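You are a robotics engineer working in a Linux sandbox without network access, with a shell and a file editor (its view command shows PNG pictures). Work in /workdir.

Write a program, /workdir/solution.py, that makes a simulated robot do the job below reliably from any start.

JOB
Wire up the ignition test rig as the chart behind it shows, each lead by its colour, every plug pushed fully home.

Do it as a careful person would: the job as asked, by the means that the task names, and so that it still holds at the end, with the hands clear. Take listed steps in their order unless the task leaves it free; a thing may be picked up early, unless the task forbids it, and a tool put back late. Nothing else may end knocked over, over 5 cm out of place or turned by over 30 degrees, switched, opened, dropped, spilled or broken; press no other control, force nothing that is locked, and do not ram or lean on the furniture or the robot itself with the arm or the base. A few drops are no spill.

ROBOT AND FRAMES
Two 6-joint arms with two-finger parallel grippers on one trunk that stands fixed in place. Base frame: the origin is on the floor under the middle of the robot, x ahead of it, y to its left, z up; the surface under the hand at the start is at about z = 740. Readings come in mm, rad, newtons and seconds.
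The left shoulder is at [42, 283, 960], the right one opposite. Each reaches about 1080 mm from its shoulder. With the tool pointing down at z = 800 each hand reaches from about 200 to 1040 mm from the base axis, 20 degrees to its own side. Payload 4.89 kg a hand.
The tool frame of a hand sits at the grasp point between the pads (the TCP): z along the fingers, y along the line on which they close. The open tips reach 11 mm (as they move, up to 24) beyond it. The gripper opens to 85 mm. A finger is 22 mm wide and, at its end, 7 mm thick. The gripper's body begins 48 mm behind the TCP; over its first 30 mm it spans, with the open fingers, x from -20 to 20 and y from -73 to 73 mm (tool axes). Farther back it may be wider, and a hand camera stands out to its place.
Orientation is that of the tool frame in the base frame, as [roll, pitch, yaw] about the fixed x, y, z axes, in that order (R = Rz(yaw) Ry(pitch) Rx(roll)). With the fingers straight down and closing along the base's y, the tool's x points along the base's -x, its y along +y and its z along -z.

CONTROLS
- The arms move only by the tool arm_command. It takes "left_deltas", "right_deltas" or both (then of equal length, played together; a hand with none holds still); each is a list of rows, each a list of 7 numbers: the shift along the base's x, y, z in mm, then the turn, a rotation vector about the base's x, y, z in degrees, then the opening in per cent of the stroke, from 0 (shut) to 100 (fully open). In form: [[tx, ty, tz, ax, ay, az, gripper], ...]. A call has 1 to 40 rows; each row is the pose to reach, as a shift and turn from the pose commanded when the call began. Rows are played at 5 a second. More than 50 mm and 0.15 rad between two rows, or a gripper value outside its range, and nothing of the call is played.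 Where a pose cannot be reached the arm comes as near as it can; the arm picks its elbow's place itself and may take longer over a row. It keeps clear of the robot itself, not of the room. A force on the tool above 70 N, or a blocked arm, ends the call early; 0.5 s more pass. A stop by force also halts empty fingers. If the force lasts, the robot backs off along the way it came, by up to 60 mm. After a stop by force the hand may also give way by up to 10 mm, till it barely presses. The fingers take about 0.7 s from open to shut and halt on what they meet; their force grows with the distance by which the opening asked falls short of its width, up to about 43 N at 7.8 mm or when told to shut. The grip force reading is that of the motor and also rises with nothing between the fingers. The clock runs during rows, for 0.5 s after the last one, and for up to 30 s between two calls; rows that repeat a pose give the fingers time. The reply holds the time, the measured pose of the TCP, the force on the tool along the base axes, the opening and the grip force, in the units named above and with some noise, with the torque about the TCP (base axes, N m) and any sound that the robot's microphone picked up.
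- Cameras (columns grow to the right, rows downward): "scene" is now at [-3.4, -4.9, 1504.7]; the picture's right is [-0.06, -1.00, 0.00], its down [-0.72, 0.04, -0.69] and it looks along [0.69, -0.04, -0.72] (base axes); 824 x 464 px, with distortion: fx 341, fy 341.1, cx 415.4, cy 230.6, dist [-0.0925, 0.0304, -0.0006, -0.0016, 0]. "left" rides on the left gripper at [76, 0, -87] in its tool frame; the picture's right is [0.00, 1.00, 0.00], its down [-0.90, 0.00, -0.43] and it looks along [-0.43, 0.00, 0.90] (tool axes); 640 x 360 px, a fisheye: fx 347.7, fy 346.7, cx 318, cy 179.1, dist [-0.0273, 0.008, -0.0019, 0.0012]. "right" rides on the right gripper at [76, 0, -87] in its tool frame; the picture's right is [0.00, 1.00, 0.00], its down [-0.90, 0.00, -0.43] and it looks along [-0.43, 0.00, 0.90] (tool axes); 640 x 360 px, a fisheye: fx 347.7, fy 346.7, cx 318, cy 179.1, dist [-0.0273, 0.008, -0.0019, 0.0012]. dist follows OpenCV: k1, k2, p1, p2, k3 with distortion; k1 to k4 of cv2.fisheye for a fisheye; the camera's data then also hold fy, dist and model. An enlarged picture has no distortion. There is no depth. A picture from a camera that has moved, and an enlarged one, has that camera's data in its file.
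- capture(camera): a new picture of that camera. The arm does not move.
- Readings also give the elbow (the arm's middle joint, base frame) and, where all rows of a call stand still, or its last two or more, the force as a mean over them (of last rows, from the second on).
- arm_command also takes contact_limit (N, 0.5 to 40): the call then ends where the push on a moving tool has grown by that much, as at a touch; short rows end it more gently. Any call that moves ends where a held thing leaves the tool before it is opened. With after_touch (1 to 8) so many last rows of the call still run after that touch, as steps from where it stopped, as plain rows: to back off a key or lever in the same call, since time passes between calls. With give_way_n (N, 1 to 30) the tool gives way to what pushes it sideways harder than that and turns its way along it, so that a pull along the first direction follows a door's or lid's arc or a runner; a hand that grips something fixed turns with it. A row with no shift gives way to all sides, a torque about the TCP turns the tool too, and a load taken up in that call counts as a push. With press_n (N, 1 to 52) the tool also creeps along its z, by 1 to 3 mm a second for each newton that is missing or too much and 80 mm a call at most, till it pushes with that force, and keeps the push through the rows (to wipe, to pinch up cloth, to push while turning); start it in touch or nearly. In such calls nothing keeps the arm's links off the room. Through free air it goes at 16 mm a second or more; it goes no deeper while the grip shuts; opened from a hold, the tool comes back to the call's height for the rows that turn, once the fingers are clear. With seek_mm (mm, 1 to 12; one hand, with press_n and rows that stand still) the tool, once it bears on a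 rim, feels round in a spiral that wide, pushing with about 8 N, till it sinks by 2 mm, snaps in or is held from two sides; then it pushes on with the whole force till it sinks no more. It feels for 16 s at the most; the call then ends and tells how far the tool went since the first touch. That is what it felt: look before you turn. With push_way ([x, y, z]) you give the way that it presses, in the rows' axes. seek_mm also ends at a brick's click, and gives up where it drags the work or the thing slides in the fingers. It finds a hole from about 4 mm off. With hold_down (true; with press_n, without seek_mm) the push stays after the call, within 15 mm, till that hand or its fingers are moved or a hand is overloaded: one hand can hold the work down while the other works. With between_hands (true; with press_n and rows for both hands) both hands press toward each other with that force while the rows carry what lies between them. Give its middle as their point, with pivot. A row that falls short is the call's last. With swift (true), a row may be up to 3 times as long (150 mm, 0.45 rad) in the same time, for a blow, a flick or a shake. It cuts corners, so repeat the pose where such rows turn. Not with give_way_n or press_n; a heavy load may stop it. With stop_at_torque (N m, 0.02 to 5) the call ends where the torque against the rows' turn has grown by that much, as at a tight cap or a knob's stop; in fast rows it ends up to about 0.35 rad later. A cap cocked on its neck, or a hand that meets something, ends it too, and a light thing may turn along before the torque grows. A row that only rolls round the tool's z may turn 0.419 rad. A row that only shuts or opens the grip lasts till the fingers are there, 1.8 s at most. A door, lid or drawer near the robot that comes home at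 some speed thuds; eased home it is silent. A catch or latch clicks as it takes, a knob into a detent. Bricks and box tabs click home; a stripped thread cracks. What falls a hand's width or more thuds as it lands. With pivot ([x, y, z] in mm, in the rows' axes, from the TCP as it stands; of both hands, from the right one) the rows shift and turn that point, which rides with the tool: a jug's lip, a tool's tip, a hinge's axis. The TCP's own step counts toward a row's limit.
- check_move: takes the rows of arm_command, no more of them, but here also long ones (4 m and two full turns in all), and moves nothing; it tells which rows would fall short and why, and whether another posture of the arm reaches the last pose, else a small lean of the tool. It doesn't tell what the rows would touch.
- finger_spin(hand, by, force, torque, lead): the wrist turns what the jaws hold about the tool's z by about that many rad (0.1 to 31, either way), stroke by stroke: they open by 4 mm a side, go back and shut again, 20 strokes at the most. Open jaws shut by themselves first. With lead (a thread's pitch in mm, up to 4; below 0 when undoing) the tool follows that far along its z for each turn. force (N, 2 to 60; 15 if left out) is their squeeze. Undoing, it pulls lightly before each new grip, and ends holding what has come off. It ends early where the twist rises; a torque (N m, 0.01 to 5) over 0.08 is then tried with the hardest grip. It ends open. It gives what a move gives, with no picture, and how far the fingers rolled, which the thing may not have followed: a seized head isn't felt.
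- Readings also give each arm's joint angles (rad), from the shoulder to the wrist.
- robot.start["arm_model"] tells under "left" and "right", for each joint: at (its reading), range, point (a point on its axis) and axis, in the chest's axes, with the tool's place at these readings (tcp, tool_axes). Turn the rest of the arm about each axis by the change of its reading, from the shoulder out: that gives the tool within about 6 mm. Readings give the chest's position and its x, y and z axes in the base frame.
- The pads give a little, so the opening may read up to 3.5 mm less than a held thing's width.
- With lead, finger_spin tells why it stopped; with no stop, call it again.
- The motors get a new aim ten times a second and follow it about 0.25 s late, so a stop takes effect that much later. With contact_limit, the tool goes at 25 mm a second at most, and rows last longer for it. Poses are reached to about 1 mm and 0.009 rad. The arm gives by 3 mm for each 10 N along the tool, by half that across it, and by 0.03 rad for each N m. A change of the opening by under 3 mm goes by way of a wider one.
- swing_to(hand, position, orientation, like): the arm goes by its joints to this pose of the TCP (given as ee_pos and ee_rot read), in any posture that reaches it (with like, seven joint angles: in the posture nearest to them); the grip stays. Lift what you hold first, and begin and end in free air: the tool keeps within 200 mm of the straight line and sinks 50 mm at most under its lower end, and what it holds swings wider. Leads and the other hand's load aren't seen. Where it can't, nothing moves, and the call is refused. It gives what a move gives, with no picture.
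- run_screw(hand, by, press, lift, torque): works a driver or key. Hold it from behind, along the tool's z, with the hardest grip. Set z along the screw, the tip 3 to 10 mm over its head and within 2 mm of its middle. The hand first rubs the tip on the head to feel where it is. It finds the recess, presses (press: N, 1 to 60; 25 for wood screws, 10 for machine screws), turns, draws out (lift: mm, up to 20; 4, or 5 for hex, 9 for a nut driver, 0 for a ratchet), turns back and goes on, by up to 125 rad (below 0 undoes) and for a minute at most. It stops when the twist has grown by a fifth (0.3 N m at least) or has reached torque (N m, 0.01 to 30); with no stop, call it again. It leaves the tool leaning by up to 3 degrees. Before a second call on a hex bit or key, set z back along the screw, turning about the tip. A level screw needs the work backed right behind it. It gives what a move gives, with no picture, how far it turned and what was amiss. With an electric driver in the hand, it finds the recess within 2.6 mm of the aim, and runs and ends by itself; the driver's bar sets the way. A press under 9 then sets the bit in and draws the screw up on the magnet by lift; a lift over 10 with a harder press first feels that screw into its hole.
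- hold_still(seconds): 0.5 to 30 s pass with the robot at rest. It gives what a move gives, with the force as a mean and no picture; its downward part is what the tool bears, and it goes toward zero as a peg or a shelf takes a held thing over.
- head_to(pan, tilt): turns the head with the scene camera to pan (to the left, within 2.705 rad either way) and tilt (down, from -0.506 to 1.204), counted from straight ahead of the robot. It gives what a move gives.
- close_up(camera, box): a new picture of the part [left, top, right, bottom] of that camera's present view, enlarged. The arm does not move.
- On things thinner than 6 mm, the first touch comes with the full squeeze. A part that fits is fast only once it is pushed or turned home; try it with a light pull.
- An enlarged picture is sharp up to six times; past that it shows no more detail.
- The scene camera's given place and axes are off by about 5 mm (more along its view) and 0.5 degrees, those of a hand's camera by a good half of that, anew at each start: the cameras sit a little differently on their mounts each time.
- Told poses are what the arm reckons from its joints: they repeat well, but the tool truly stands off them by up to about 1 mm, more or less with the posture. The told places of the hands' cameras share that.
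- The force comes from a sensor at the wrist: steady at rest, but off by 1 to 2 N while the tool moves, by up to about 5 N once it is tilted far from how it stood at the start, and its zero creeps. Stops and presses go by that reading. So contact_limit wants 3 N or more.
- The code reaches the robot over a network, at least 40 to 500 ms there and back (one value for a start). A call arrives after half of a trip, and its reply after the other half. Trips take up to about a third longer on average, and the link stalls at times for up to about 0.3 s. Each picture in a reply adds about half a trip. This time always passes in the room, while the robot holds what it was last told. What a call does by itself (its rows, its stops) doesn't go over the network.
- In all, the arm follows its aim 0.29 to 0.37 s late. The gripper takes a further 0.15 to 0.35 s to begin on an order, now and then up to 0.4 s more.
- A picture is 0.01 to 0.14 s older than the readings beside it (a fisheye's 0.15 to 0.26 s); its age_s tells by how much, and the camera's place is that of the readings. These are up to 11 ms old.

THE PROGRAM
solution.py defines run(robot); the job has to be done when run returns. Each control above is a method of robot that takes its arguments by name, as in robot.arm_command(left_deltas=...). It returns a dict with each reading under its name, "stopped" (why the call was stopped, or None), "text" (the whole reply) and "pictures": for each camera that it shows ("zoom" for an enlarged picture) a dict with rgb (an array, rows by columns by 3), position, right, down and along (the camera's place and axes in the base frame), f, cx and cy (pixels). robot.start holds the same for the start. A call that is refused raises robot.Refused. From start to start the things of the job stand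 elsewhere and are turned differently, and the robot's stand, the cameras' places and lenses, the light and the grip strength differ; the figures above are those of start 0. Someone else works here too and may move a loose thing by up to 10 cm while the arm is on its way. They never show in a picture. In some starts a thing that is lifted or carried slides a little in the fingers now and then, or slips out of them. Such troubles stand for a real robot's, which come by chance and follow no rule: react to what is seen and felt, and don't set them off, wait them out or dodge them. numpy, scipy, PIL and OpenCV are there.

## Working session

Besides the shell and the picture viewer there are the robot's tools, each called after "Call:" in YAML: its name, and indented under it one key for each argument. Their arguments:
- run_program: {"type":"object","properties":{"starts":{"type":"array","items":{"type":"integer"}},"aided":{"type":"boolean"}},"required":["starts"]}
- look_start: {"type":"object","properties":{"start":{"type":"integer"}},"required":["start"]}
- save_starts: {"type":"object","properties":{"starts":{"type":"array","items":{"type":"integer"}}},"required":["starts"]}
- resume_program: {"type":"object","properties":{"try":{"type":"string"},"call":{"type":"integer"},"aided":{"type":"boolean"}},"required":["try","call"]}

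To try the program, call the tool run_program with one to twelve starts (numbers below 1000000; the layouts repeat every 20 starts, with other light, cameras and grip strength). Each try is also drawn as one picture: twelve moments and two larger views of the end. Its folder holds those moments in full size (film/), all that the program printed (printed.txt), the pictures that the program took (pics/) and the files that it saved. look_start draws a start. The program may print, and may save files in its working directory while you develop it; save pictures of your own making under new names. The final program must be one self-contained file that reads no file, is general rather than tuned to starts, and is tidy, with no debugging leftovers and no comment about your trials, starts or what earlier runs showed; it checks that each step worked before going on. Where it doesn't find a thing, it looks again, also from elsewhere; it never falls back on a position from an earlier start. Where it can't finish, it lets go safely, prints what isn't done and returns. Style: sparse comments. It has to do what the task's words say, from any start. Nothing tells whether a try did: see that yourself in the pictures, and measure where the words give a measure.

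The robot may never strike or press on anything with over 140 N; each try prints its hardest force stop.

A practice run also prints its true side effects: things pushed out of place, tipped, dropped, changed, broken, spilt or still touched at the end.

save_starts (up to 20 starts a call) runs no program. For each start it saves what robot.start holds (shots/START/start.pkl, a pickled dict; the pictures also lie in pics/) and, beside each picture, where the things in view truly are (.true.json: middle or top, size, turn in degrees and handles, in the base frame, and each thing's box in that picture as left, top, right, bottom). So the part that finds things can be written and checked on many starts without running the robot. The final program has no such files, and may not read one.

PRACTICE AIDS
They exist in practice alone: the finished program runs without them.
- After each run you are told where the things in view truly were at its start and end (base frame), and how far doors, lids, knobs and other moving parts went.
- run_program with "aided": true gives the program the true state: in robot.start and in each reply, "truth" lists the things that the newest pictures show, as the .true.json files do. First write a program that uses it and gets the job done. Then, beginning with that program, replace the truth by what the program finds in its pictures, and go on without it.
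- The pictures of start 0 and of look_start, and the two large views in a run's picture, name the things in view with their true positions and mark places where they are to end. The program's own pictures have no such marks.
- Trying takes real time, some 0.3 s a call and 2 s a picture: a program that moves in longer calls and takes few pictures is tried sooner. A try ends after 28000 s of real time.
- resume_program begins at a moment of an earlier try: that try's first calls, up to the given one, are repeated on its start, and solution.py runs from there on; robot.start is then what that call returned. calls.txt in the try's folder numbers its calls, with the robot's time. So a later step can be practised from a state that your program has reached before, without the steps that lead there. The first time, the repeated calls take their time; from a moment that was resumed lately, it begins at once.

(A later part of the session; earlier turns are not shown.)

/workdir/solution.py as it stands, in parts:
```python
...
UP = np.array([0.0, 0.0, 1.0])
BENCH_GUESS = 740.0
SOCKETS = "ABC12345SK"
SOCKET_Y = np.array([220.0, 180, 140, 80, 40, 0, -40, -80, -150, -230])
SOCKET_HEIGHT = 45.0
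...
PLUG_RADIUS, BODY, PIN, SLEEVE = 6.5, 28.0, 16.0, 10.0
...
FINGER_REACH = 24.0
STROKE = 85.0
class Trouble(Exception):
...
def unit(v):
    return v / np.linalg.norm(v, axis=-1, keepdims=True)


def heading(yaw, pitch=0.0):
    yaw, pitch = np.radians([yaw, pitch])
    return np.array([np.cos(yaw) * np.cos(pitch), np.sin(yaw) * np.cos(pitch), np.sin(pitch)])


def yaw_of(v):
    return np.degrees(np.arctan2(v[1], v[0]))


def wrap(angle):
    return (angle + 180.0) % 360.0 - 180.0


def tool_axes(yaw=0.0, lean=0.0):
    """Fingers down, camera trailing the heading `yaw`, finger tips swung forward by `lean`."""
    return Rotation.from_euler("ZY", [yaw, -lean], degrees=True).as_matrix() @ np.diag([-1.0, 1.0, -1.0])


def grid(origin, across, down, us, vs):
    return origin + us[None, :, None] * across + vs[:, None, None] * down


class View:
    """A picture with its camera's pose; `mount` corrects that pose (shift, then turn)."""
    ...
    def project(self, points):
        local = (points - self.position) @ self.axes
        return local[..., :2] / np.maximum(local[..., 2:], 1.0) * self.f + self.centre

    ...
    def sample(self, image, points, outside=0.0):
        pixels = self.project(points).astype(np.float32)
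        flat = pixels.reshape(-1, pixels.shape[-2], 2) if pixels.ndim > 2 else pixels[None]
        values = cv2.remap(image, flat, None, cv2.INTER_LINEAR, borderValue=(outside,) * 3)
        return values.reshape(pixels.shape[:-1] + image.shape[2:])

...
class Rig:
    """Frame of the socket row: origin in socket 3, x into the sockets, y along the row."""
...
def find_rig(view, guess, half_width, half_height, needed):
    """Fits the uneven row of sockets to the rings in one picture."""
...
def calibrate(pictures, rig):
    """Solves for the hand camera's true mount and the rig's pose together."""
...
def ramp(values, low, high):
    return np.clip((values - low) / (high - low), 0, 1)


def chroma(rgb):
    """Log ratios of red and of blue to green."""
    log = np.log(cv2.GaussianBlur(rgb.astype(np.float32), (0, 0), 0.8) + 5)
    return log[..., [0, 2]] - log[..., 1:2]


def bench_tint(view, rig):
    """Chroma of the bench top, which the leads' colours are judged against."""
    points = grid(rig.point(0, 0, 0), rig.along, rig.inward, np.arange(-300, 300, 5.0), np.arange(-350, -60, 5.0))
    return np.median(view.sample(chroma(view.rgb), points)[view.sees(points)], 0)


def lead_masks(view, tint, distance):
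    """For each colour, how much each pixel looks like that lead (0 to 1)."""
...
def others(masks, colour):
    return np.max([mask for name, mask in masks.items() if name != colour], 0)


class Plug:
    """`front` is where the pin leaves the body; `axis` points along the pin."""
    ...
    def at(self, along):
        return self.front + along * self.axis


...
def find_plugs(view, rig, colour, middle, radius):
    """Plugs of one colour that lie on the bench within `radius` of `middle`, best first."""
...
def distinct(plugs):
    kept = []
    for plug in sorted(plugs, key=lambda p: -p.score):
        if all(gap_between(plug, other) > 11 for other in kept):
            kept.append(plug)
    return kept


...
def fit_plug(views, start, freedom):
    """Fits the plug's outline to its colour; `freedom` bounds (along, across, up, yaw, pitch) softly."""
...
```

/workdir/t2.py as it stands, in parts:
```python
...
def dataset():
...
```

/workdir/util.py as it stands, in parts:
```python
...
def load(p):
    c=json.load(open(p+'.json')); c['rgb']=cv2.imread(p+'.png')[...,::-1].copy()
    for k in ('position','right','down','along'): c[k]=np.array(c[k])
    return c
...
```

View /workdir/pics/a.png

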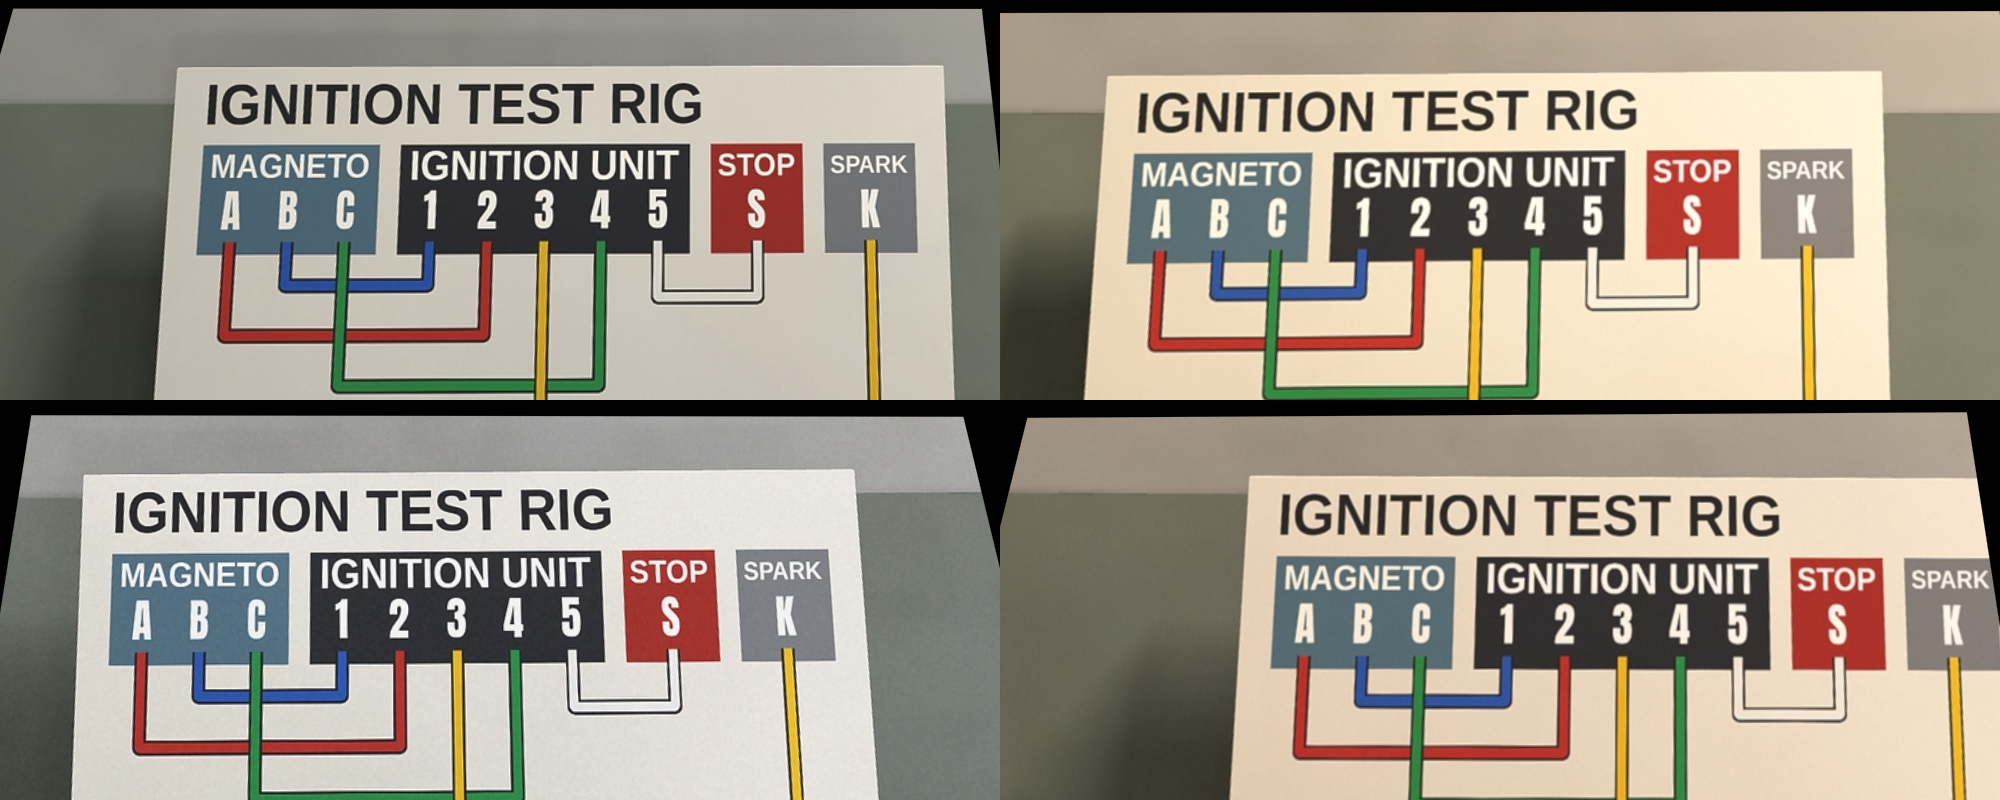

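View /workdir/pics/b.png

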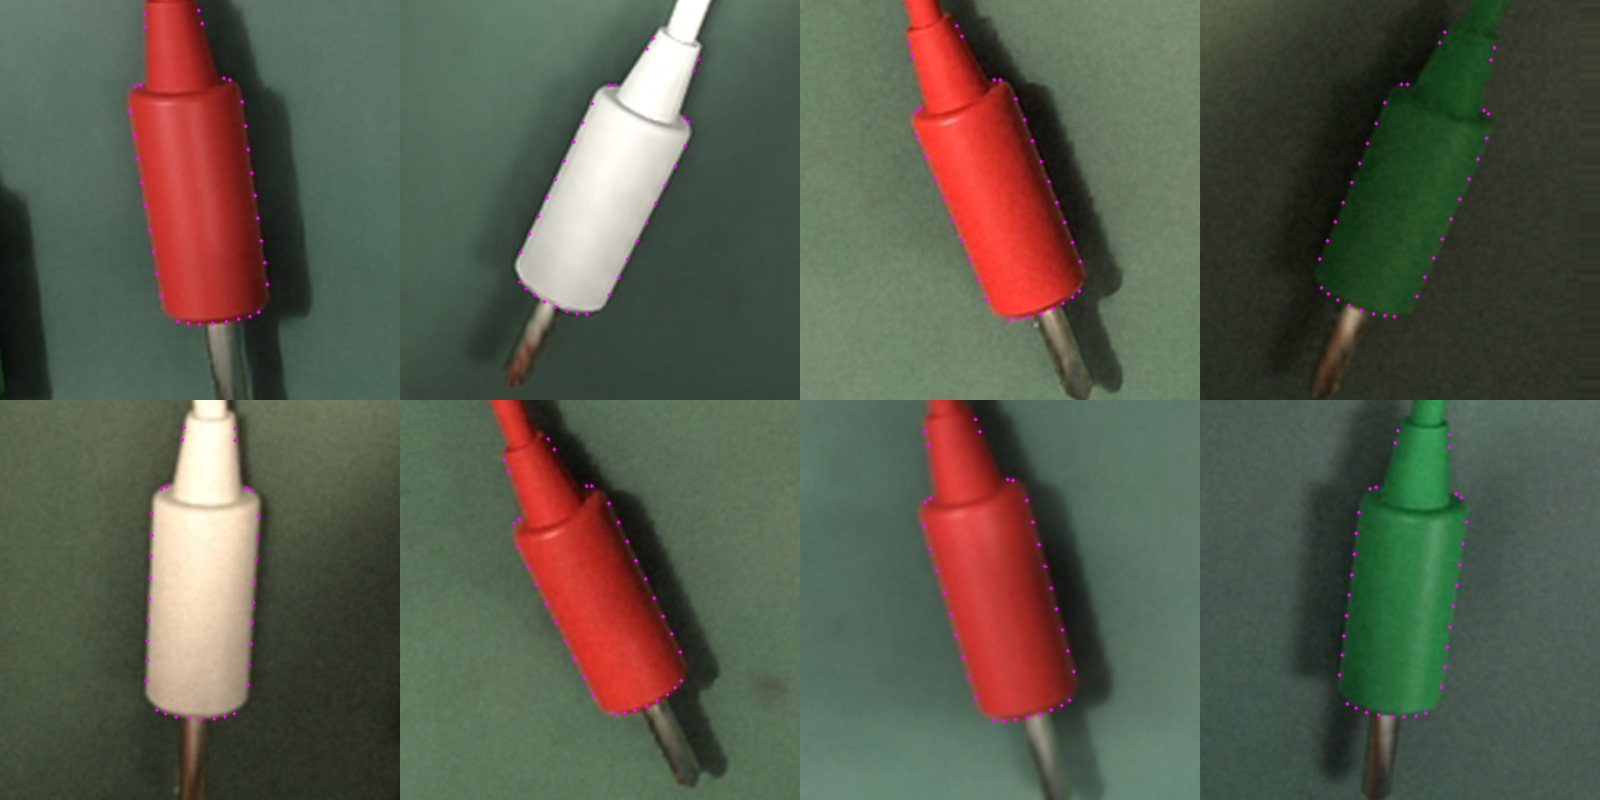

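```bash
cd /workdir; cat > src/25_chart.py <<'E'
CHART_BOXES = [(241, 116, (90, 120, 140)), (101, -102, (50, 50, 55)),
               (-117, -182, (180, 60, 55)), (-197, -262, (135, 135, 140))]
INK_CHROMA = {"red": (1.2, 0.0), "green": (-0.9, -0.6), "blue": (-0.55, 0.65), "yellow": (0.2, -1.4), "white": (0, 0)}


def read_chart(view, rig):
    """The colour of the line that leaves each terminal on the chart, or None if it is unclear."""
    sheet = grid(rig.point(130, 0, 330), -rig.along, -unit(UP + 0.2 * rig.inward),
                 np.arange(-340.0, 340), np.arange(-130.0, 130))
    image = view.sample(view.rgb, sheet, 128)
    matches = []
    for scale in np.arange(0.64, 0.8, 0.01):
        header = np.full((int(93 * scale), int(540 * scale), 3), 225, np.uint8)
        for left, right, colour in CHART_BOXES:
            header[int(8 * scale):int(85 * scale), int((260 - left) * scale):int((260 - right) * scale)] = colour
        _, score, _, corner = cv2.minMaxLoc(cv2.matchTemplate(image, header, cv2.TM_CCOEFF_NORMED))
        matches.append((score, scale, corner))
    score, scale, (left, top) = max(matches)
    row = top + int(85 * scale)
    strip = chroma(image)[row + 4:row + 9]
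    if score < 0.45 or len(strip) < 5:
        return None
    strip = strip.mean(0) - np.median(strip[:, left:left + int(540 * scale)], (0, 1))
    inks = np.linalg.norm(strip[:, None] - np.array(list(INK_CHROMA.values())), axis=2).argmin(1)
    wiring = []
    for y in SOCKET_Y:
        column = left + int((260 - y) * scale)
        counts = np.bincount(inks[max(column - 9, 0):column + 10], minlength=5)[:4]
        wiring.append(list(INK_CHROMA)[counts.argmax()] if counts.max() >= 2 else "white")
    print('chart', round(score, 2), round(scale, 2), wiring)  # DBG
    return wiring if all(wiring.count(colour) == 2 for colour in INK_CHROMA) else None


E
cat > src/40_grasp.py <<'E'
GRIP_BEHIND = 17.5
TIP_CLEARANCE = 1.1
PAD_HALF, PAD_THICK = 11.0, 7.0
CELL = 1.5


class Clutter:
    """Distance maps, seen from above in a plug's own frame, to the leads that lie or hang around it."""

    def __init__(self, views, plug, bench):
        self.along, self.across = np.arange(-96, 66, CELL), np.arange(-45, 45, CELL)
        forward, side = heading(plug.yaw), heading(plug.yaw + 90)
        base = np.r_[plug.at(-GRIP_BEHIND)[:2], bench]
        heights = np.arange(2.0, 56, 2)
        cells = grid(base, side, forward, self.across, self.along) + heights[:, None, None, None] * UP
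        labels = {c: np.array([v.sample(v.masks[c], cells) > 0.4 for v in views]) for c in INK_CHROMA}
        unseen = np.array([v.sample(v.blind, cells, 1.0) > 0.5 for v in views])
        covered = np.all(np.any(list(labels.values()), 0) | unseen, 0)
        solid = {c: (covered & (seen.sum(0) >= 2)).any(0) for c, seen in labels.items()}
        own = solid.pop(plug.colour)
        own[np.ix_((self.along > -24) & (self.along < 40), np.abs(self.across) < 10.5)] = False
        foreign = np.any(list(solid.values()), 0)
        foreign[np.ix_((self.along > 16) & (self.along < 36), np.abs(self.across) < 3.5)] = False
        self.own, self.foreign = (CELL * cv2.distanceTransform(np.uint8(~self.despeckled(m)), cv2.DIST_L2, 5).clip(0, 50)
                                  for m in (own, foreign))

    @staticmethod
    def despeckled(mask):
        _, parts, stats, _ = cv2.connectedComponentsWithStats(np.uint8(mask))
        return mask & (stats[parts, cv2.CC_STAT_AREA] >= 8)

    def room(self, distances, places):
        where = [(places.real - self.along[0]) / CELL, (places.imag - self.across[0]) / CELL]
        return map_coordinates(distances, where, order=1, mode="nearest")


def rectangle(along, across):
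    steps = [np.linspace(low, high, int((high - low) / CELL) + 2) for low, high in (along, across)]
    return (steps[0][:, None] + 1j * steps[1]).ravel()


def grip_pose(plug, bench, lean):
    """TCP place that puts the pads' tips round the plug's body, just clear of the bench."""
    point = plug.at(-GRIP_BEHIND)
    lowest = max(bench, min(point[2] - PLUG_RADIUS - 1.0, bench + 40))
    tips = lowest + TIP_CLEARANCE + PAD_HALF * abs(np.sin(np.radians(lean)))
    fingers = tool_axes(plug.yaw, lean)[:, 2]
    return point + fingers * ((tips - point[2]) / fingers[2] - FINGER_REACH)


def hits_rig(rig, filled, position, yaw, lean, opening):
    """Whether the hand, lowered to this pose, would meet the rig or a plug that is in it."""
    axes, half = tool_axes(yaw, lean), opening / 2
    sections = [(11, half + 7, 24), (11, half + 14, 8), (20, half + 22, -25), (20, 45, -48), (14, 66, -45),
                (42, 20, -78), (20, 66, -78), (100, 25, -70)]
    hull = np.array([(i * x, j * y, z) for x, y, z in sections for i in (-1, 1) for j in (-1, 1)])
    hull = hull[hull[:, 0] > -50]
    x, y, height = rig.local(position + hull @ axes.T).T
    if np.any((np.abs(y) < 275) & (((x > -14) & (height < 14)) | ((x > -3) & (height < 94)) | ((x > 0) & (height < 140)))):
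        return True
    stubs = np.array([rig.sockets[i] - d * rig.inward for i in filled for d in (8, 18, 28, 34)]).reshape(-1, 3)
    inside = np.abs((stubs - position) @ axes)
    return bool(np.any((inside[:, 0] < PAD_HALF + 6) & (inside[:, 1] < half + 25)))


class Grasp:
    """The fingers come down `start` mm along the plug from where they shut, and leave at `leave`."""

    def __init__(self, plug, cost, room, start, shift, turn, opening, lean):
        self.plug, self.cost, self.room = plug, cost, room
        self.start, self.shift, self.turn, self.opening, self.lean = start, shift, turn, opening, lean
        self.leave = start
        self.yaw = plug.yaw + turn

    def place(self, bench, along=0.0):
        plug = self.plug
        return grip_pose(plug, bench, self.lean) + along * heading(plug.yaw) + self.shift * heading(plug.yaw + 90)


def plan_grasp(plug, clutter, rig, filled, noise):
    """The way onto the plug that keeps the fingers clearest of the other leads."""
    options = []
    shapes = [(24, 0, 0), (19, 0, 0), (22, 2, 0), (22, -2, 0), (23, 0, 12), (23, 0, -12)]
    for (opening, shift, turn), start in itertools.product(shapes, range(-64, 50, 4)):
        if start and turn:
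            continue
        half, spin = opening / 2, np.exp(1j * np.radians(turn))
        ends = (-PAD_HALF - 1, PAD_HALF)
        span = complex(start, shift) + spin * rectangle(ends, (-half - PAD_THICK, half + PAD_THICK))
        pad = rectangle(ends, (half, half + PAD_THICK))
        pads = complex(start, shift) + spin * np.r_[pad, pad.conj()]
        rooms = np.r_[clutter.room(clutter.foreign, span), clutter.room(clutter.own, pads) + 0.5]
        cost = 3 * ramp(rooms.min(), 4.0, 0.0) + 12 * np.mean(rooms < 1) + noise * np.random.rand()
        cost += 0.4 * bool(start) + 0.012 * abs(start) + 0.2 * (start < 0) + 0.03 * abs(turn) + 0.03 * (24 - opening)
        options.append((cost, rooms.min(), start, shift, turn, opening))
    options = [(option[0] + extra, *option[1:], lean) for option in options for lean, extra in ((6, 0), (16, 0.8))]
    for option in sorted(options):
        grasp = Grasp(plug, *option)
        if not any(hits_rig(rig, filled, grasp.place(rig.bench, s), grasp.yaw, grasp.lean, grasp.opening)
                   for s in (0, grasp.start)):
            nose = grasp.start + rectangle((PAD_HALF, GRIP_BEHIND + PIN), (-7, 7))
            if clutter.room(clutter.foreign, nose).min() < 1:
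                grasp.leave = min(grasp.start, 0) - 28
            return grasp
    return None


E
cat > src/50_arm.py <<'E'
def pixel_box(picture, points):
    """The box of a camera's raw frame that holds these points."""
    view = View(picture)
    local = (points - view.position) @ view.axes
    matrix = np.array([[view.f, 0, view.centre[0]], [0, picture.get("fy", view.f), view.centre[1]], [0, 0, 1]])
    dist = np.array(picture.get("dist", np.zeros(5)), float)
    if picture.get("model") == "fisheye":
        pixels = cv2.fisheye.projectPoints(local[None], np.zeros(3), np.zeros(3), matrix, dist)[0][0]
    else:
        pixels = cv2.projectPoints(local, np.zeros(3), np.zeros(3), matrix, dist)[0][:, 0]
    size = np.array(view.rgb.shape[1::-1])
    low = np.clip(pixels.min(0), 0, size - 40)
    high = np.clip(pixels.max(0), low + 40, size)
    return [int(v) for v in (*low, *high)]


class Arm:
    """One arm with its camera. A pose is (TCP place, yaw, lean), as in tool_axes."""

    def __init__(self, robot, side):
        self.robot, self.side = robot, side
        self.sign = 1 if side == "left" else -1
        self.shoulder = np.array(robot.start["arm_model"][side]["point"][0]) + robot.start["chest position"]
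        self.mount, self.rig, self.tint = np.zeros(6), None, None
        self.yaw, self.parked = 0.0, False
        self.read(robot.start)
        self.take_aim()
        self.opening = min(self.width, STROKE)
        self.lens = robot.start["pictures"][side]
        camera = View(self.lens)
        self.lens_axes = self.axes.T @ camera.axes
        self.lens_offset = self.axes.T @ (camera.position - self.position)

    def read(self, reply):
        self.position = np.array(reply[f"{self.side}_ee_pos"], float)
        self.axes = Rotation.from_euler("xyz", reply[f"{self.side}_ee_rot"]).as_matrix()
        self.width = reply[f"{self.side}_grip_width"]
        self.force = np.array(reply.get(f"{self.side}_mean force", reply[f"{self.side}_wrist_force"]), float)

    def take_aim(self):
        """Takes the measured pose as the commanded one."""
        self.aim, self.aim_axes = self.position, self.axes
        self.yaw += wrap(yaw_of(self.axes[:, 1]) - 90 - self.yaw)
        self.lean = np.degrees(np.arcsin(-self.axes[2, 0]))

    def stretch(self, position):
        return np.linalg.norm((position - self.shoulder)[:2])

    def within_reach(self, position, yaw, lean):
        wrist = position - 242 * tool_axes(yaw, lean)[:, 2] - self.shoulder
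        limit = np.hypot(np.sqrt(805 ** 2 - wrist[2] ** 2) + 100, 127)
        return position - np.r_[unit(wrist[:2]), 0] * max(np.linalg.norm(wrist[:2]) - limit, 0)

    def wrist_yaw(self, position, yaw):
        """This heading, counted the way round that the last joint allows."""
        middle = yaw_of(position - self.shoulder) + self.sign * np.degrees(np.arcsin(127 / self.stretch(position)))
        return middle + np.clip(wrap(yaw - middle), -172, 172)

    def rows(self, poses, opening, step):
        rows, start = [], np.r_[self.aim, self.yaw, self.lean]
        for position, yaw, lean in poses:
            end = np.r_[position, yaw, lean]
            count = max(1, np.linalg.norm((end - start)[:3]) / step, np.linalg.norm((end - start)[3:]) / 7.5)
            for pose in np.linspace(start, end, int(np.ceil(count)) + 1)[1:]:
                turn = Rotation.from_matrix(tool_axes(*pose[3:]) @ self.aim_axes.T).as_rotvec(degrees=True)
                rows.append([*map(float, pose[:3] - self.aim), *map(float, turn), float(100 * opening / STROKE)])
            start = end
        return rows

    def follow(self, poses, opening=None, step=45.0, rest=0, **options):
        """Goes through the poses; the reply's "stopped" tells if the way was cut short."""
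        opening = self.opening if opening is None else opening
        rows = self.rows(poses, opening, step)
        if len(rows) + rest > 40:
            position, yaw, lean = poses[0]
            first = poses[:1] if len(poses) > 1 else [((self.aim + position) / 2, (self.yaw + yaw) / 2, lean)]
            reply = self.follow(first, opening, step, **options)
            return reply if reply["stopped"] else self.follow(poses[1:] or poses, opening, step, rest, **options)
        reply = self.robot.arm_command(**{f"{self.side}_deltas": rows + rows[-1:] * rest}, **options)
        self.read(reply)
        self.parked, self.opening = False, opening
        self.aim, self.yaw, self.lean = poses[-1]
        self.aim_axes = tool_axes(self.yaw, self.lean)
        if reply["stopped"]: print('   stop:', reply["stopped"][:110], self.position, self.force)  # DBG
        if not reply["stopped"] and np.linalg.norm(self.aim - self.position) > 2.5: print('   off aim', (self.aim - self.position).round(1), self.force)  # DBG
        if reply["stopped"]:
            self.take_aim()
        return reply

    def move(self, position=None, yaw=None, lean=None, **options):
        pose = (self.aim if position is None else position, self.yaw if yaw is None else yaw,
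                self.lean if lean is None else lean)
        return self.follow([pose], **options)

    def go_look(self, position, yaw, lean=0.0):
        self.move(self.within_reach(position, yaw, lean), yaw, lean, opening=STROKE, rest=1)

    def park(self):
        if not self.parked:
            self.move(np.array([480.0, 440.0 * self.sign, BENCH_GUESS + 310]), 0.0, 0.0)
            self.parked = True

    def picture(self, points):
        """An enlarged picture of the hand camera that takes in these points."""
        axes = self.axes @ self.lens_axes
        now = dict(self.lens, position=self.position + self.axes @ self.lens_offset,
                   right=axes[:, 0], down=axes[:, 1], along=axes[:, 2])
        return self.robot.close_up(camera=self.side, box=pixel_box(now, np.array(points)))["pictures"]["zoom"]

    def look(self, points):
        """The picture with its lead colours marked, and with the fingers blanked out."""
        view = View(self.picture(points), self.mount)
        if self.tint is None:
            self.tint = bench_tint(view, self.rig)
        view.blind = np.zeros(view.rgb.shape[:2], np.float32)
        tip = FINGER_REACH + 1.0 - 12.0 * (self.width / STROKE) ** 3
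        for side in (-1, 1):
            pad = np.array([(x, side * (self.width / 2 + y), z) for x in (-12, 12.5) for y in (1.0, 10) for z in (-45, tip)])
            pixels = view.project(self.position + pad @ self.axes.T).clip(-5000, 5000)
            cv2.fillConvexPoly(view.blind, cv2.convexHull(pixels.astype(np.int32)), 1.0)
        distance = np.linalg.norm(np.mean(points, 0) - view.position)
        view.masks = {c: mask * (1 - view.blind) for c, mask in lead_masks(view, self.tint, distance).items()}
        self.dump(view)  # DBG
        return view

    def dump(self, view):  # DBG
        DUMP.append(dict(mount=self.mount, tint=self.tint, p=self.position, R=self.axes, w=self.width, side=self.side, cam={k: v for k, v in view.picture.items() if k != 'rgb'}, rig=(self.rig.origin, self.rig.yaw, self.rig.roll)))  # DBG


DUMP = []  # DBG
E
cat > src/60_task.py <<'E'
LOOK_HEIGHT = 100.0
CARRY_HEIGHT = 72.0
STANDOFF = 17.0
CLEAN = 1.5


def around(point, radius):
    return [point + radius * heading(yaw) for yaw in range(0, 360, 45)]


class Held:
    """A plug's pose in the hand."""

    def __init__(self, arm, plug):
        self.colour = plug.colour
        self.front, self.axis = (plug.front - arm.position) @ arm.axes, plug.axis @ arm.axes
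        self.lean = np.degrees(np.arctan2(self.axis[2], -self.axis[0]))

    def plug(self, arm):
        return Plug(self.colour, arm.position + arm.axes @ self.front, arm.axes @ self.axis)

    def pose(self, front, yaw):
        """The hand's pose that puts the plug level, with its front at this place."""
        lean = np.clip(self.lean, 2, 25)
        return front - tool_axes(yaw, lean) @ self.front, yaw, lean


class Wiring:
    def __init__(self, robot):
        self.robot = robot
        self.arms = [Arm(robot, "left"), Arm(robot, "right")]
        self.arm = self.arms[0]
        self.wiring = None
        self.filled = set()
        self.failures = []

    def use(self, arm):
        if arm is not self.arm:
            self.arm.park()
            self.arm = arm
        return arm

    def open_sockets(self, colour):
        return [i for i, wanted in enumerate(self.wiring) if wanted == colour and i not in self.filled]

    def find_rig_and_chart(self):
        for arm in self.arms:
            arm.park()
        guess = Rig([780.0, 0.0, BENCH_GUESS + SOCKET_HEIGHT], 0.0)
        for pan, tilt, y in [(0, 0.75, 0), (0.15, 0.7, 150), (-0.15, 0.7, -150), (0, 0.6, 50), (0, 0.85, -50)]:
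            self.robot.head_to(pan=pan, tilt=tilt)
            scene = self.robot.capture(camera="scene")["pictures"]["scene"]

            def close_up(points):
                return View(self.robot.close_up(camera="scene", box=pixel_box(scene, np.array(points)))["pictures"]["zoom"])

            rig = find_rig(close_up([guess.point(x, y + v, 45) for x in (-110, 120) for v in (-370, 370)]), guess, 480, 170, 8)
            if rig is not None:
                self.wiring = read_chart(close_up([rig.point(130, v, h) for v in (-300, 300) for h in (200, 430)]), rig)
                if self.wiring:
                    return rig
        raise Trouble("the rig and its chart were not found")

    def calibrate_hand(self, arm, rough):
        """Finds the sockets, and the camera's mount, as this arm's own readings have them."""
        self.use(arm)
        y = 20.0 + 70 * arm.sign
        for extra in (0, 25, -25):
            arm.go_look(rough.point(-170 - extra, 45 * arm.sign, 250 + extra), rough.yaw, 20)
            pictures = [arm.picture([rough.point(0, v, h) for v in (-260, 260) for h in (20, 70)])]
            rig = find_rig(View(pictures[0]), rough, 300, 60, 7)
            if rig is None:
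                continue
            for x, dy, height, yaw, lean in [(-100, 70, 160, -35, 30), (-80, 20, 110, 0, 35), (-100, -70, 160, 35, 30),
                                             (-50, -25, 110, 0, 5), (-50, 60, 110, 0, 5)]:
                arm.go_look(rig.point(x, y + dy * arm.sign + extra, height), rig.yaw + yaw * arm.sign, lean)
                pictures.append(arm.picture([rig.point(0, y + v, h) for v in (-140, 140) for h in (30, 60)]))
            result = calibrate(pictures, rig)
            if result:
                arm.mount, arm.rig = result
                return
        raise Trouble(f"the {arm.side} hand's camera did not find the sockets")

    def survey(self, y=0.0, x=-150.0, height=270.0):
        """The loose plugs that one look from above shows."""
        arm, rig = self.arm, self.arm.rig
        arm.go_look(rig.point(x, y + 20 * arm.sign, height), rig.yaw)
        self.overview = view = arm.look([rig.point(u, y + v, 0) for u in (x - 170, x + 150) for v in (-370, 370)])
        self.overview_rig = rig
        plugs = []
        for colour in INK_CHROMA:
            wanted = len(self.open_sockets(colour))
            if wanted:
                plugs += [p for p in find_plugs(view, rig, colour, rig.point(-150, 0, 0), 520)
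                          if abs(rig.local(p.middle)[1]) < 420][:wanted]
        print('survey', [(p.colour[0], *rig.local(p.middle)[:2].round().tolist(), round(p.yaw), round(float(p.score), 2)) for p in plugs])  # DBG
        return plugs

    def loose_plugs(self):
        missing = len(SOCKETS) - len(self.filled)
        plugs = self.survey(np.random.uniform(-30, 30) if self.failures else 0.0)
        for y, x, height in [(130, -130, 220), (-130, -130, 220), (0, -300, 270), (250, -230, 240), (-250, -230, 240)]:
            if len(plugs) >= min(missing, max(missing - 2, 2)):
                break
            if y:
                self.use(self.arms[y < 0])
            merged = distinct(plugs + self.survey(y, x, height))
            plugs = [p for c in INK_CHROMA for p in [q for q in merged if q.colour == c][:len(self.open_sockets(c))]]
        return plugs

    def rank(self, plugs):
        """Pairs plugs with sockets, so that free plugs go first and leads are not laid over waiting ones."""
        rig, view, jobs = self.arm.rig, self.overview, []
        for plug in plugs:
            sockets = self.open_sockets(plug.colour)
            mates = [p for p in plugs if p.colour == plug.colour and p is not plug]
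            x, y, _ = rig.local(plug.middle)
            if mates and len(sockets) == 2:
                socket = sockets[int(y < rig.local(mates[0].middle)[1])]
            else:
                socket = min(sockets, key=lambda i: abs(SOCKET_Y[i] - y))
            path = np.linspace(rig.point(-55, SOCKET_Y[socket], 0), (plug.at(-130) + rig.point(-170, y, 0)) / 2, 30)
            buried = sum(ramp(np.linalg.norm((path - p.middle)[:, :2], axis=1).min(), 45, 20)
                         for p in plugs if p.colour != plug.colour)
            patch = grid(plug.middle, heading(plug.yaw + 90), plug.axis, np.arange(-20.0, 21), np.arange(-20.0, 15))
            crowded = ramp(view.sample(others(view.masks, plug.colour), patch).mean(), 0, 0.05)
            tried = sum(c == plug.colour and np.linalg.norm(p - plug.middle) < 25 for c, p in self.failures)
            arm = min(self.arms, key=lambda a: max(a.stretch(plug.middle), a.stretch(rig.sockets[socket]), 800)
                      - 10 * (a is self.arm))
            cost = buried + 1.3 * crowded + 1.5 * tried + abs(SOCKET_Y[socket] - y) / 300 + 0.15 * (arm is not self.arm)
            jobs.append((cost + ramp(plug.score, 0.9, 0.7), plug, socket, arm))
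        return sorted(jobs, key=lambda job: job[0])

    def study(self, arm, rough):
        """Looks at a plug from three sides and plans how to take it."""
        rig = self.use(arm).rig
        x, y, _ = rig.local(rough.middle)
        side = 1 if rig.local(arm.position)[1] > y else -1
        views = []
        for dx, dy in ((0, 70), (-55, 0), (0, -70)):
            arm.go_look(rig.point(min(x + 35, -45) + dx, y + dy * side, LOOK_HEIGHT), rig.yaw)
            views.append(arm.look(around(rough.middle, 80)))
            if len(views) == 1 and not find_plugs(views[0], rig, rough.colour, rough.middle, 45):
                print('   not in first view')  # DBG
        found = [p for view in views for p in find_plugs(view, rig, rough.colour, rough.middle, 45)[:2]]
        found.sort(key=lambda p: np.linalg.norm(p.middle - rough.middle) / 150 - p.score)
        for start in found[:3]:
            plug = fit_plug(views, start, np.array([10, 10, 5, 20, 8]))
            print('   fit', plug.colour, rig.local(plug.middle).round(1), round(plug.yaw, 1), round(plug.pitch, 1), round(plug.score, 2))  # DBG
            if plug.score > 0.65 and rig.local(plug.middle)[2] < 35:
                clutter = Clutter(views, plug, rig.bench)
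                tried = any(c == plug.colour and np.linalg.norm(p - plug.middle) < 25 for c, p in self.failures)
                grasp = plan_grasp(plug, clutter, rig, self.filled, 1.0 * tried)
                CL.append(np.dstack([clutter.foreign, clutter.own, clutter.own]))  # DBG
                if grasp: print('   grasp', {k: round(float(v), 1) for k, v in vars(grasp).items() if k != 'plug'})  # DBG
                return grasp
        return None

    def refit(self, arm, plug):
        view = arm.look(around(plug.middle, 32))
        again = fit_plug([view], plug, np.array([8, 8, 0.1, 15, 0.3]))
        print('   refit', (again.middle - plug.middle).round(1), round(again.yaw - plug.yaw, 1), round(again.score, 2))  # DBG
        return again

    def rise(self, arm, **options):
        arm.move(np.r_[arm.aim[:2], max(arm.aim[2], arm.rig.bench + LOOK_HEIGHT)], **options)

    def pick(self, arm, grasp):
        """Shuts the fingers on the plug where it lies; None if that did not work."""
        bench = arm.rig.bench
        yaw = arm.wrist_yaw(grasp.place(bench), grasp.yaw)
        hover = np.r_[grasp.place(bench, grasp.start)[:2], bench + LOOK_HEIGHT - 10]
        arm.move(hover, yaw, grasp.lean, opening=grasp.opening, rest=3)
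        again = self.refit(arm, grasp.plug)
        if again.score < 0.45 or np.linalg.norm(again.middle - grasp.plug.middle) > 4:
            return None
        grasp.plug = again
        low = grasp.place(bench, grasp.start)
        if arm.move(low, step=5, contact_limit=5)["stopped"]:
            if arm.position[2] > low[2] + 3.5:
                return None
            bench += arm.position[2] + 0.8 - low[2]
            arm.move(grasp.place(bench, grasp.start))
        if grasp.start:
            arm.move(grasp.place(bench), step=5, rest=1, contact_limit=6)
            again = self.refit(arm, grasp.plug)
            if again.score < 0.45:
                return None
            grasp.plug = again
            arm.move(grasp.place(bench), step=5, contact_limit=6)
        arm.move(opening=0.0, rest=2)
        print('   width', arm.width, arm.force)  # DBG
        if not 11.5 < arm.width < 19:
            return None
        local = (grasp.plug.at(-GRIP_BEHIND) - arm.position) @ arm.axes * [1, 0, 1]
        axis = heading(arm.yaw, 0.5 * grasp.plug.pitch)
        return Held(arm, Plug(grasp.plug.colour, arm.position + arm.axes @ local + GRIP_BEHIND * axis, axis))

    def check_hold(self, arm, held, extra=()):
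        plug = held.plug(arm)
        view = arm.look([*around(plug.middle, 26), *extra])
        again = fit_plug([view], plug, np.array([5, 2, 1.5, 1, 3]))
        line = grid(plug.middle + PLUG_RADIUS * UP, heading(plug.yaw + 90), plug.axis, np.arange(-5.0, 6), np.arange(-12.0, 11))
        snagged = np.mean(view.sample(others(view.masks, plug.colour), line).max(1) > 0.5)
        print('   hold', len(DUMP), ((again.front - plug.front) @ Rig([0, 0, 0], arm.yaw).axes).round(1), 'pitch', round(plug.pitch, 1), round(again.pitch, 1), 'score', round(again.score, 2), 'snag', round(snagged, 2))  # DBG
        DUMP[-1]['held'] = (held.colour, held.front, held.axis)  # DBG
        return view, again, snagged > 0.6 or arm.width > 14.2

    def clear_spot(self, plug):
        """An open place on the bench near the plug."""
        rig, view = self.overview_rig, self.overview
        spots = grid(rig.point(0, 0, PLUG_RADIUS), rig.along, rig.inward, np.arange(-330.0, 330, 2), np.arange(-300.0, -60, 2))
        taken = view.sample(others(view.masks, plug.colour), spots, 1.0) > 0.4
        room = 2 * cv2.distanceTransform(np.uint8(~taken), cv2.DIST_L2, 5)
        away = np.linalg.norm(spots - plug.middle, axis=2)
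        merit = np.minimum(room, 34) - 0.15 * away - 20 * (away < 25) - 20 * (rig.local(spots)[..., 0] > -85)
        return spots.reshape(-1, 3)[(merit + 3 * np.random.rand(*merit.shape)).argmax()]

    def lay_down(self, arm, held):
        """Puts the held plug on an open place of the bench and lets go."""
        plug = held.plug(arm)
        spot = self.clear_spot(plug)
        yaw = arm.yaw + np.clip(arm.rig.yaw - arm.yaw, -60, 60)
        target = held.pose(spot + heading(yaw) * BODY / 2, yaw)
        print('   lay down at', arm.rig.local(spot).round())  # DBG
        arm.move(np.r_[target[0][:2], max(arm.aim[2], target[0][2] + 2)], *target[1:], step=10, contact_limit=7)
        arm.move(np.r_[arm.aim[:2], target[0][2]], step=5, contact_limit=4)
        arm.move(opening=22.0, rest=1)
        self.rise(arm, step=20)

    def insert(self, arm, held, socket):
        """Carries the held plug to its socket and pushes it home; False if it is not in."""
        rig = arm.rig
        hole = rig.sockets[socket]
        ready = held.pose(hole - (PIN + STANDOFF) * rig.inward, rig.yaw)
        top = ready[0][2] + CARRY_HEIGHT - SOCKET_HEIGHT
        way = [(np.r_[arm.aim[:2], top], arm.yaw, arm.lean), (np.r_[ready[0][:2], top], *ready[1:]), ready]
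        if arm.follow(way, step=10, rest=1, contact_limit=7)["stopped"]:
            return False
        view, plug, snagged = self.check_hold(arm, held, around(hole, 14))
        rest = arm.force
        arm.move(held.pose(hole - (PIN + 3) * rig.inward, rig.yaw)[0], step=8)
        home = held.pose(hole, rig.yaw)[0]
        reply = arm.move(home + 8 * rig.inward, step=2, contact_limit=19)
        gap = (home - arm.position) @ rig.inward
        print('   push', ((arm.position - home) @ rig.axes).round(1), arm.force - rest, 'snap' in reply['text'], arm.width)  # DBG
        if "snap" not in reply["text"] and gap > 2.5:
            arm.move(ready[0], step=5)
            return False
        arm.move(arm.position + 1.0 * rig.inward)
        arm.move(opening=23.0, rest=1)
        arm.follow([(arm.aim + 14 * UP - 3 * rig.inward, arm.yaw, arm.lean),
                    (np.r_[(arm.aim - 20 * rig.inward)[:2], rig.bench + LOOK_HEIGHT + 10], arm.yaw, arm.lean)], step=20)
        return True

    def connect_one(self):
        jobs = self.rank(self.loose_plugs())
        plans = []
        for _, rough, socket, arm in jobs[:4]:
            print('job', rough.colour, SOCKETS[socket], arm.side, round(_, 2), 'pic', len(DUMP))  # DBG
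            grasp = self.study(arm, rough)
            if grasp is None:
                self.failures.append((rough.colour, rough.middle))
                continue
            plans.append((grasp, socket, arm))
            if grasp.cost < CLEAN:
                break
        if not plans:
            return
        grasp, socket, arm = min(plans, key=lambda plan: plan[0].cost)
        if arm is not self.arm:
            self.use(arm).go_look(grasp.plug.middle + 150 * UP, arm.rig.yaw)
        held = self.pick(arm, grasp)
        if held is None:
            arm.move(opening=grasp.opening, rest=1)
            self.rise(arm, step=20)
        else:
            _, _, snagged = self.check_hold(arm, held)
            if grasp.leave:
                arm.move(arm.aim + grasp.leave * heading(grasp.plug.yaw) + UP, step=5, contact_limit=7)
            if not snagged and self.insert(arm, held, socket):
                self.filled.add(socket)
                return
            self.lay_down(arm, held)
        print('   FAILED')  # DBG
        self.failures.append((grasp.plug.colour, grasp.plug.middle))

    def inspect(self):
        for y in (170, 40, -60, -190):
            arm = self.use(self.arms[y < 0])
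            rig = arm.rig
            arm.go_look(rig.point(-25, y, 150), rig.yaw)
            view = arm.look([rig.point(x, y + v, 45) for x in (-70, 5) for v in (-80, 80)])
            for i in np.flatnonzero(np.abs(SOCKET_Y - y) <= 60):
                plug = fit_plug([view], Plug(self.wiring[i], rig.sockets[i], rig.inward), np.array([10, 3, 0.3, 3, 1]))
                print('seat', SOCKETS[i], ((plug.front - rig.sockets[i]) @ rig.axes).round(1), round(plug.score, 2))  # DBG

    def work(self):
        rough = self.find_rig_and_chart()
        for arm in self.arms:
            self.calibrate_hand(arm, rough)
        for _ in range(18):
            if len(self.filled) == len(SOCKETS):
                break
            self.connect_one()
        self.inspect()
        self.arm.park()


CL = []  # DBG
def run(robot):
    job = Wiring(robot)
    try:
        job.work()
    finally:  # DBG
        import pickle; pickle.dump((DUMP, CL), open('dump.pkl', 'wb'))  # DBG
    print("open:", [SOCKETS[i] for i in range(10) if i not in job.filled])
E
rm src/90_test.py; cat src/*.py > solution.py
cat > t4.py <<'E'
from t2 import *
for s in (1,3,4,6,9,13,18,19):
    z=sorted(glob.glob(f'runs/005_start{s}/pics/*zoom.png'))
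    rig=find_rig(View(load(z[0][:-4])),Rig([780,0,785],0),480,170,8); v=View(load(z[1][:-4]))
    read_chart(v,rig)
import time
for s,k,vs,rig,T in dataset():
    if s!=18 or k: continue
    tint=bench_tint(vs[0],rig)
    for v in vs: v.masks=lead_masks(v,tint,v.position[2]-rig.bench); v.blind=np.zeros((640,640),'f4')
    for c in ('red','blue'):
      for p in find_plugs(vs[0],rig,c,rig.point(-100,0,0),420):
        t=time.time();cl=Clutter(vs,p,rig.bench);g=plan_grasp(p,cl,rig,{0,3},0);print(time.time()-t,{k:v for k,v in vars(g).items() if k!='plug'})
E
python3 t4.py
```

```text
chart 0.63 0.71 ['red', 'blue', 'green', 'blue', 'red', 'yellow', 'green', 'white', 'white', 'yellow']
chart 0.66 0.72 ['red', 'blue', 'green', 'blue', 'red', 'yellow', 'green', 'white', 'white', 'yellow']
chart 0.65 0.71 ['red', 'blue', 'green', 'blue', 'red', 'yellow', 'green', 'white', 'white', 'yellow']
chart 0.66 0.72 ['red', 'blue', 'green', 'blue', 'red', 'yellow', 'green', 'white', 'white', 'yellow']
chart 0.61 0.72 ['red', 'blue', 'green', 'blue', 'red', 'yellow', 'green', 'white', 'white', 'yellow']
chart 0.65 0.72 ['red', 'blue', 'green', 'blue', 'red', 'yellow', 'green', 'white', 'white', 'yellow']
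chart 0.64 0.72 ['red', 'blue', 'green', 'blue', 'red', 'yellow', 'green', 'white', 'white', 'yellow']
chart 0.63 0.72 ['red', 'blue', 'green', 'blue', 'red', 'yellow', 'green', 'white', 'white', 'yellow']
0.11615586280822754 {'cost': np.float64(4.186365325077399), 'room': np.float32(0.0), 'start': -16, 'shift': -2, 'turn': 0, 'opening': 22, 'lean': 6, 'leave': -44, 'yaw': np.float64(24.04)}
0.11288166046142578 {'cost': np.float64(0.64), 'room': np.float32(5.55907), 'start': 20, 'shift': 0, 'turn': 0, 'opening': 24, 'lean': 6, 'leave': 20, 'yaw': np.float64(18.04)}
0.11083555221557617 {'cost': np.float64(2.724), 'room': np.float32(2.0), 'start': -52, 'shift': 0, 'turn': 0, 'opening': 24, 'lean': 6, 'leave': -52, 'yaw': np.float64(0.04)}
0.11400485038757324 {'cost': np.float64(0.0), 'room': np.float32(13.38605), 'start': 0, 'shift': 0, 'turn': 0, 'opening': 24, 'lean': 6, 'leave': 0, 'yaw': np.float64(0.04)}
```

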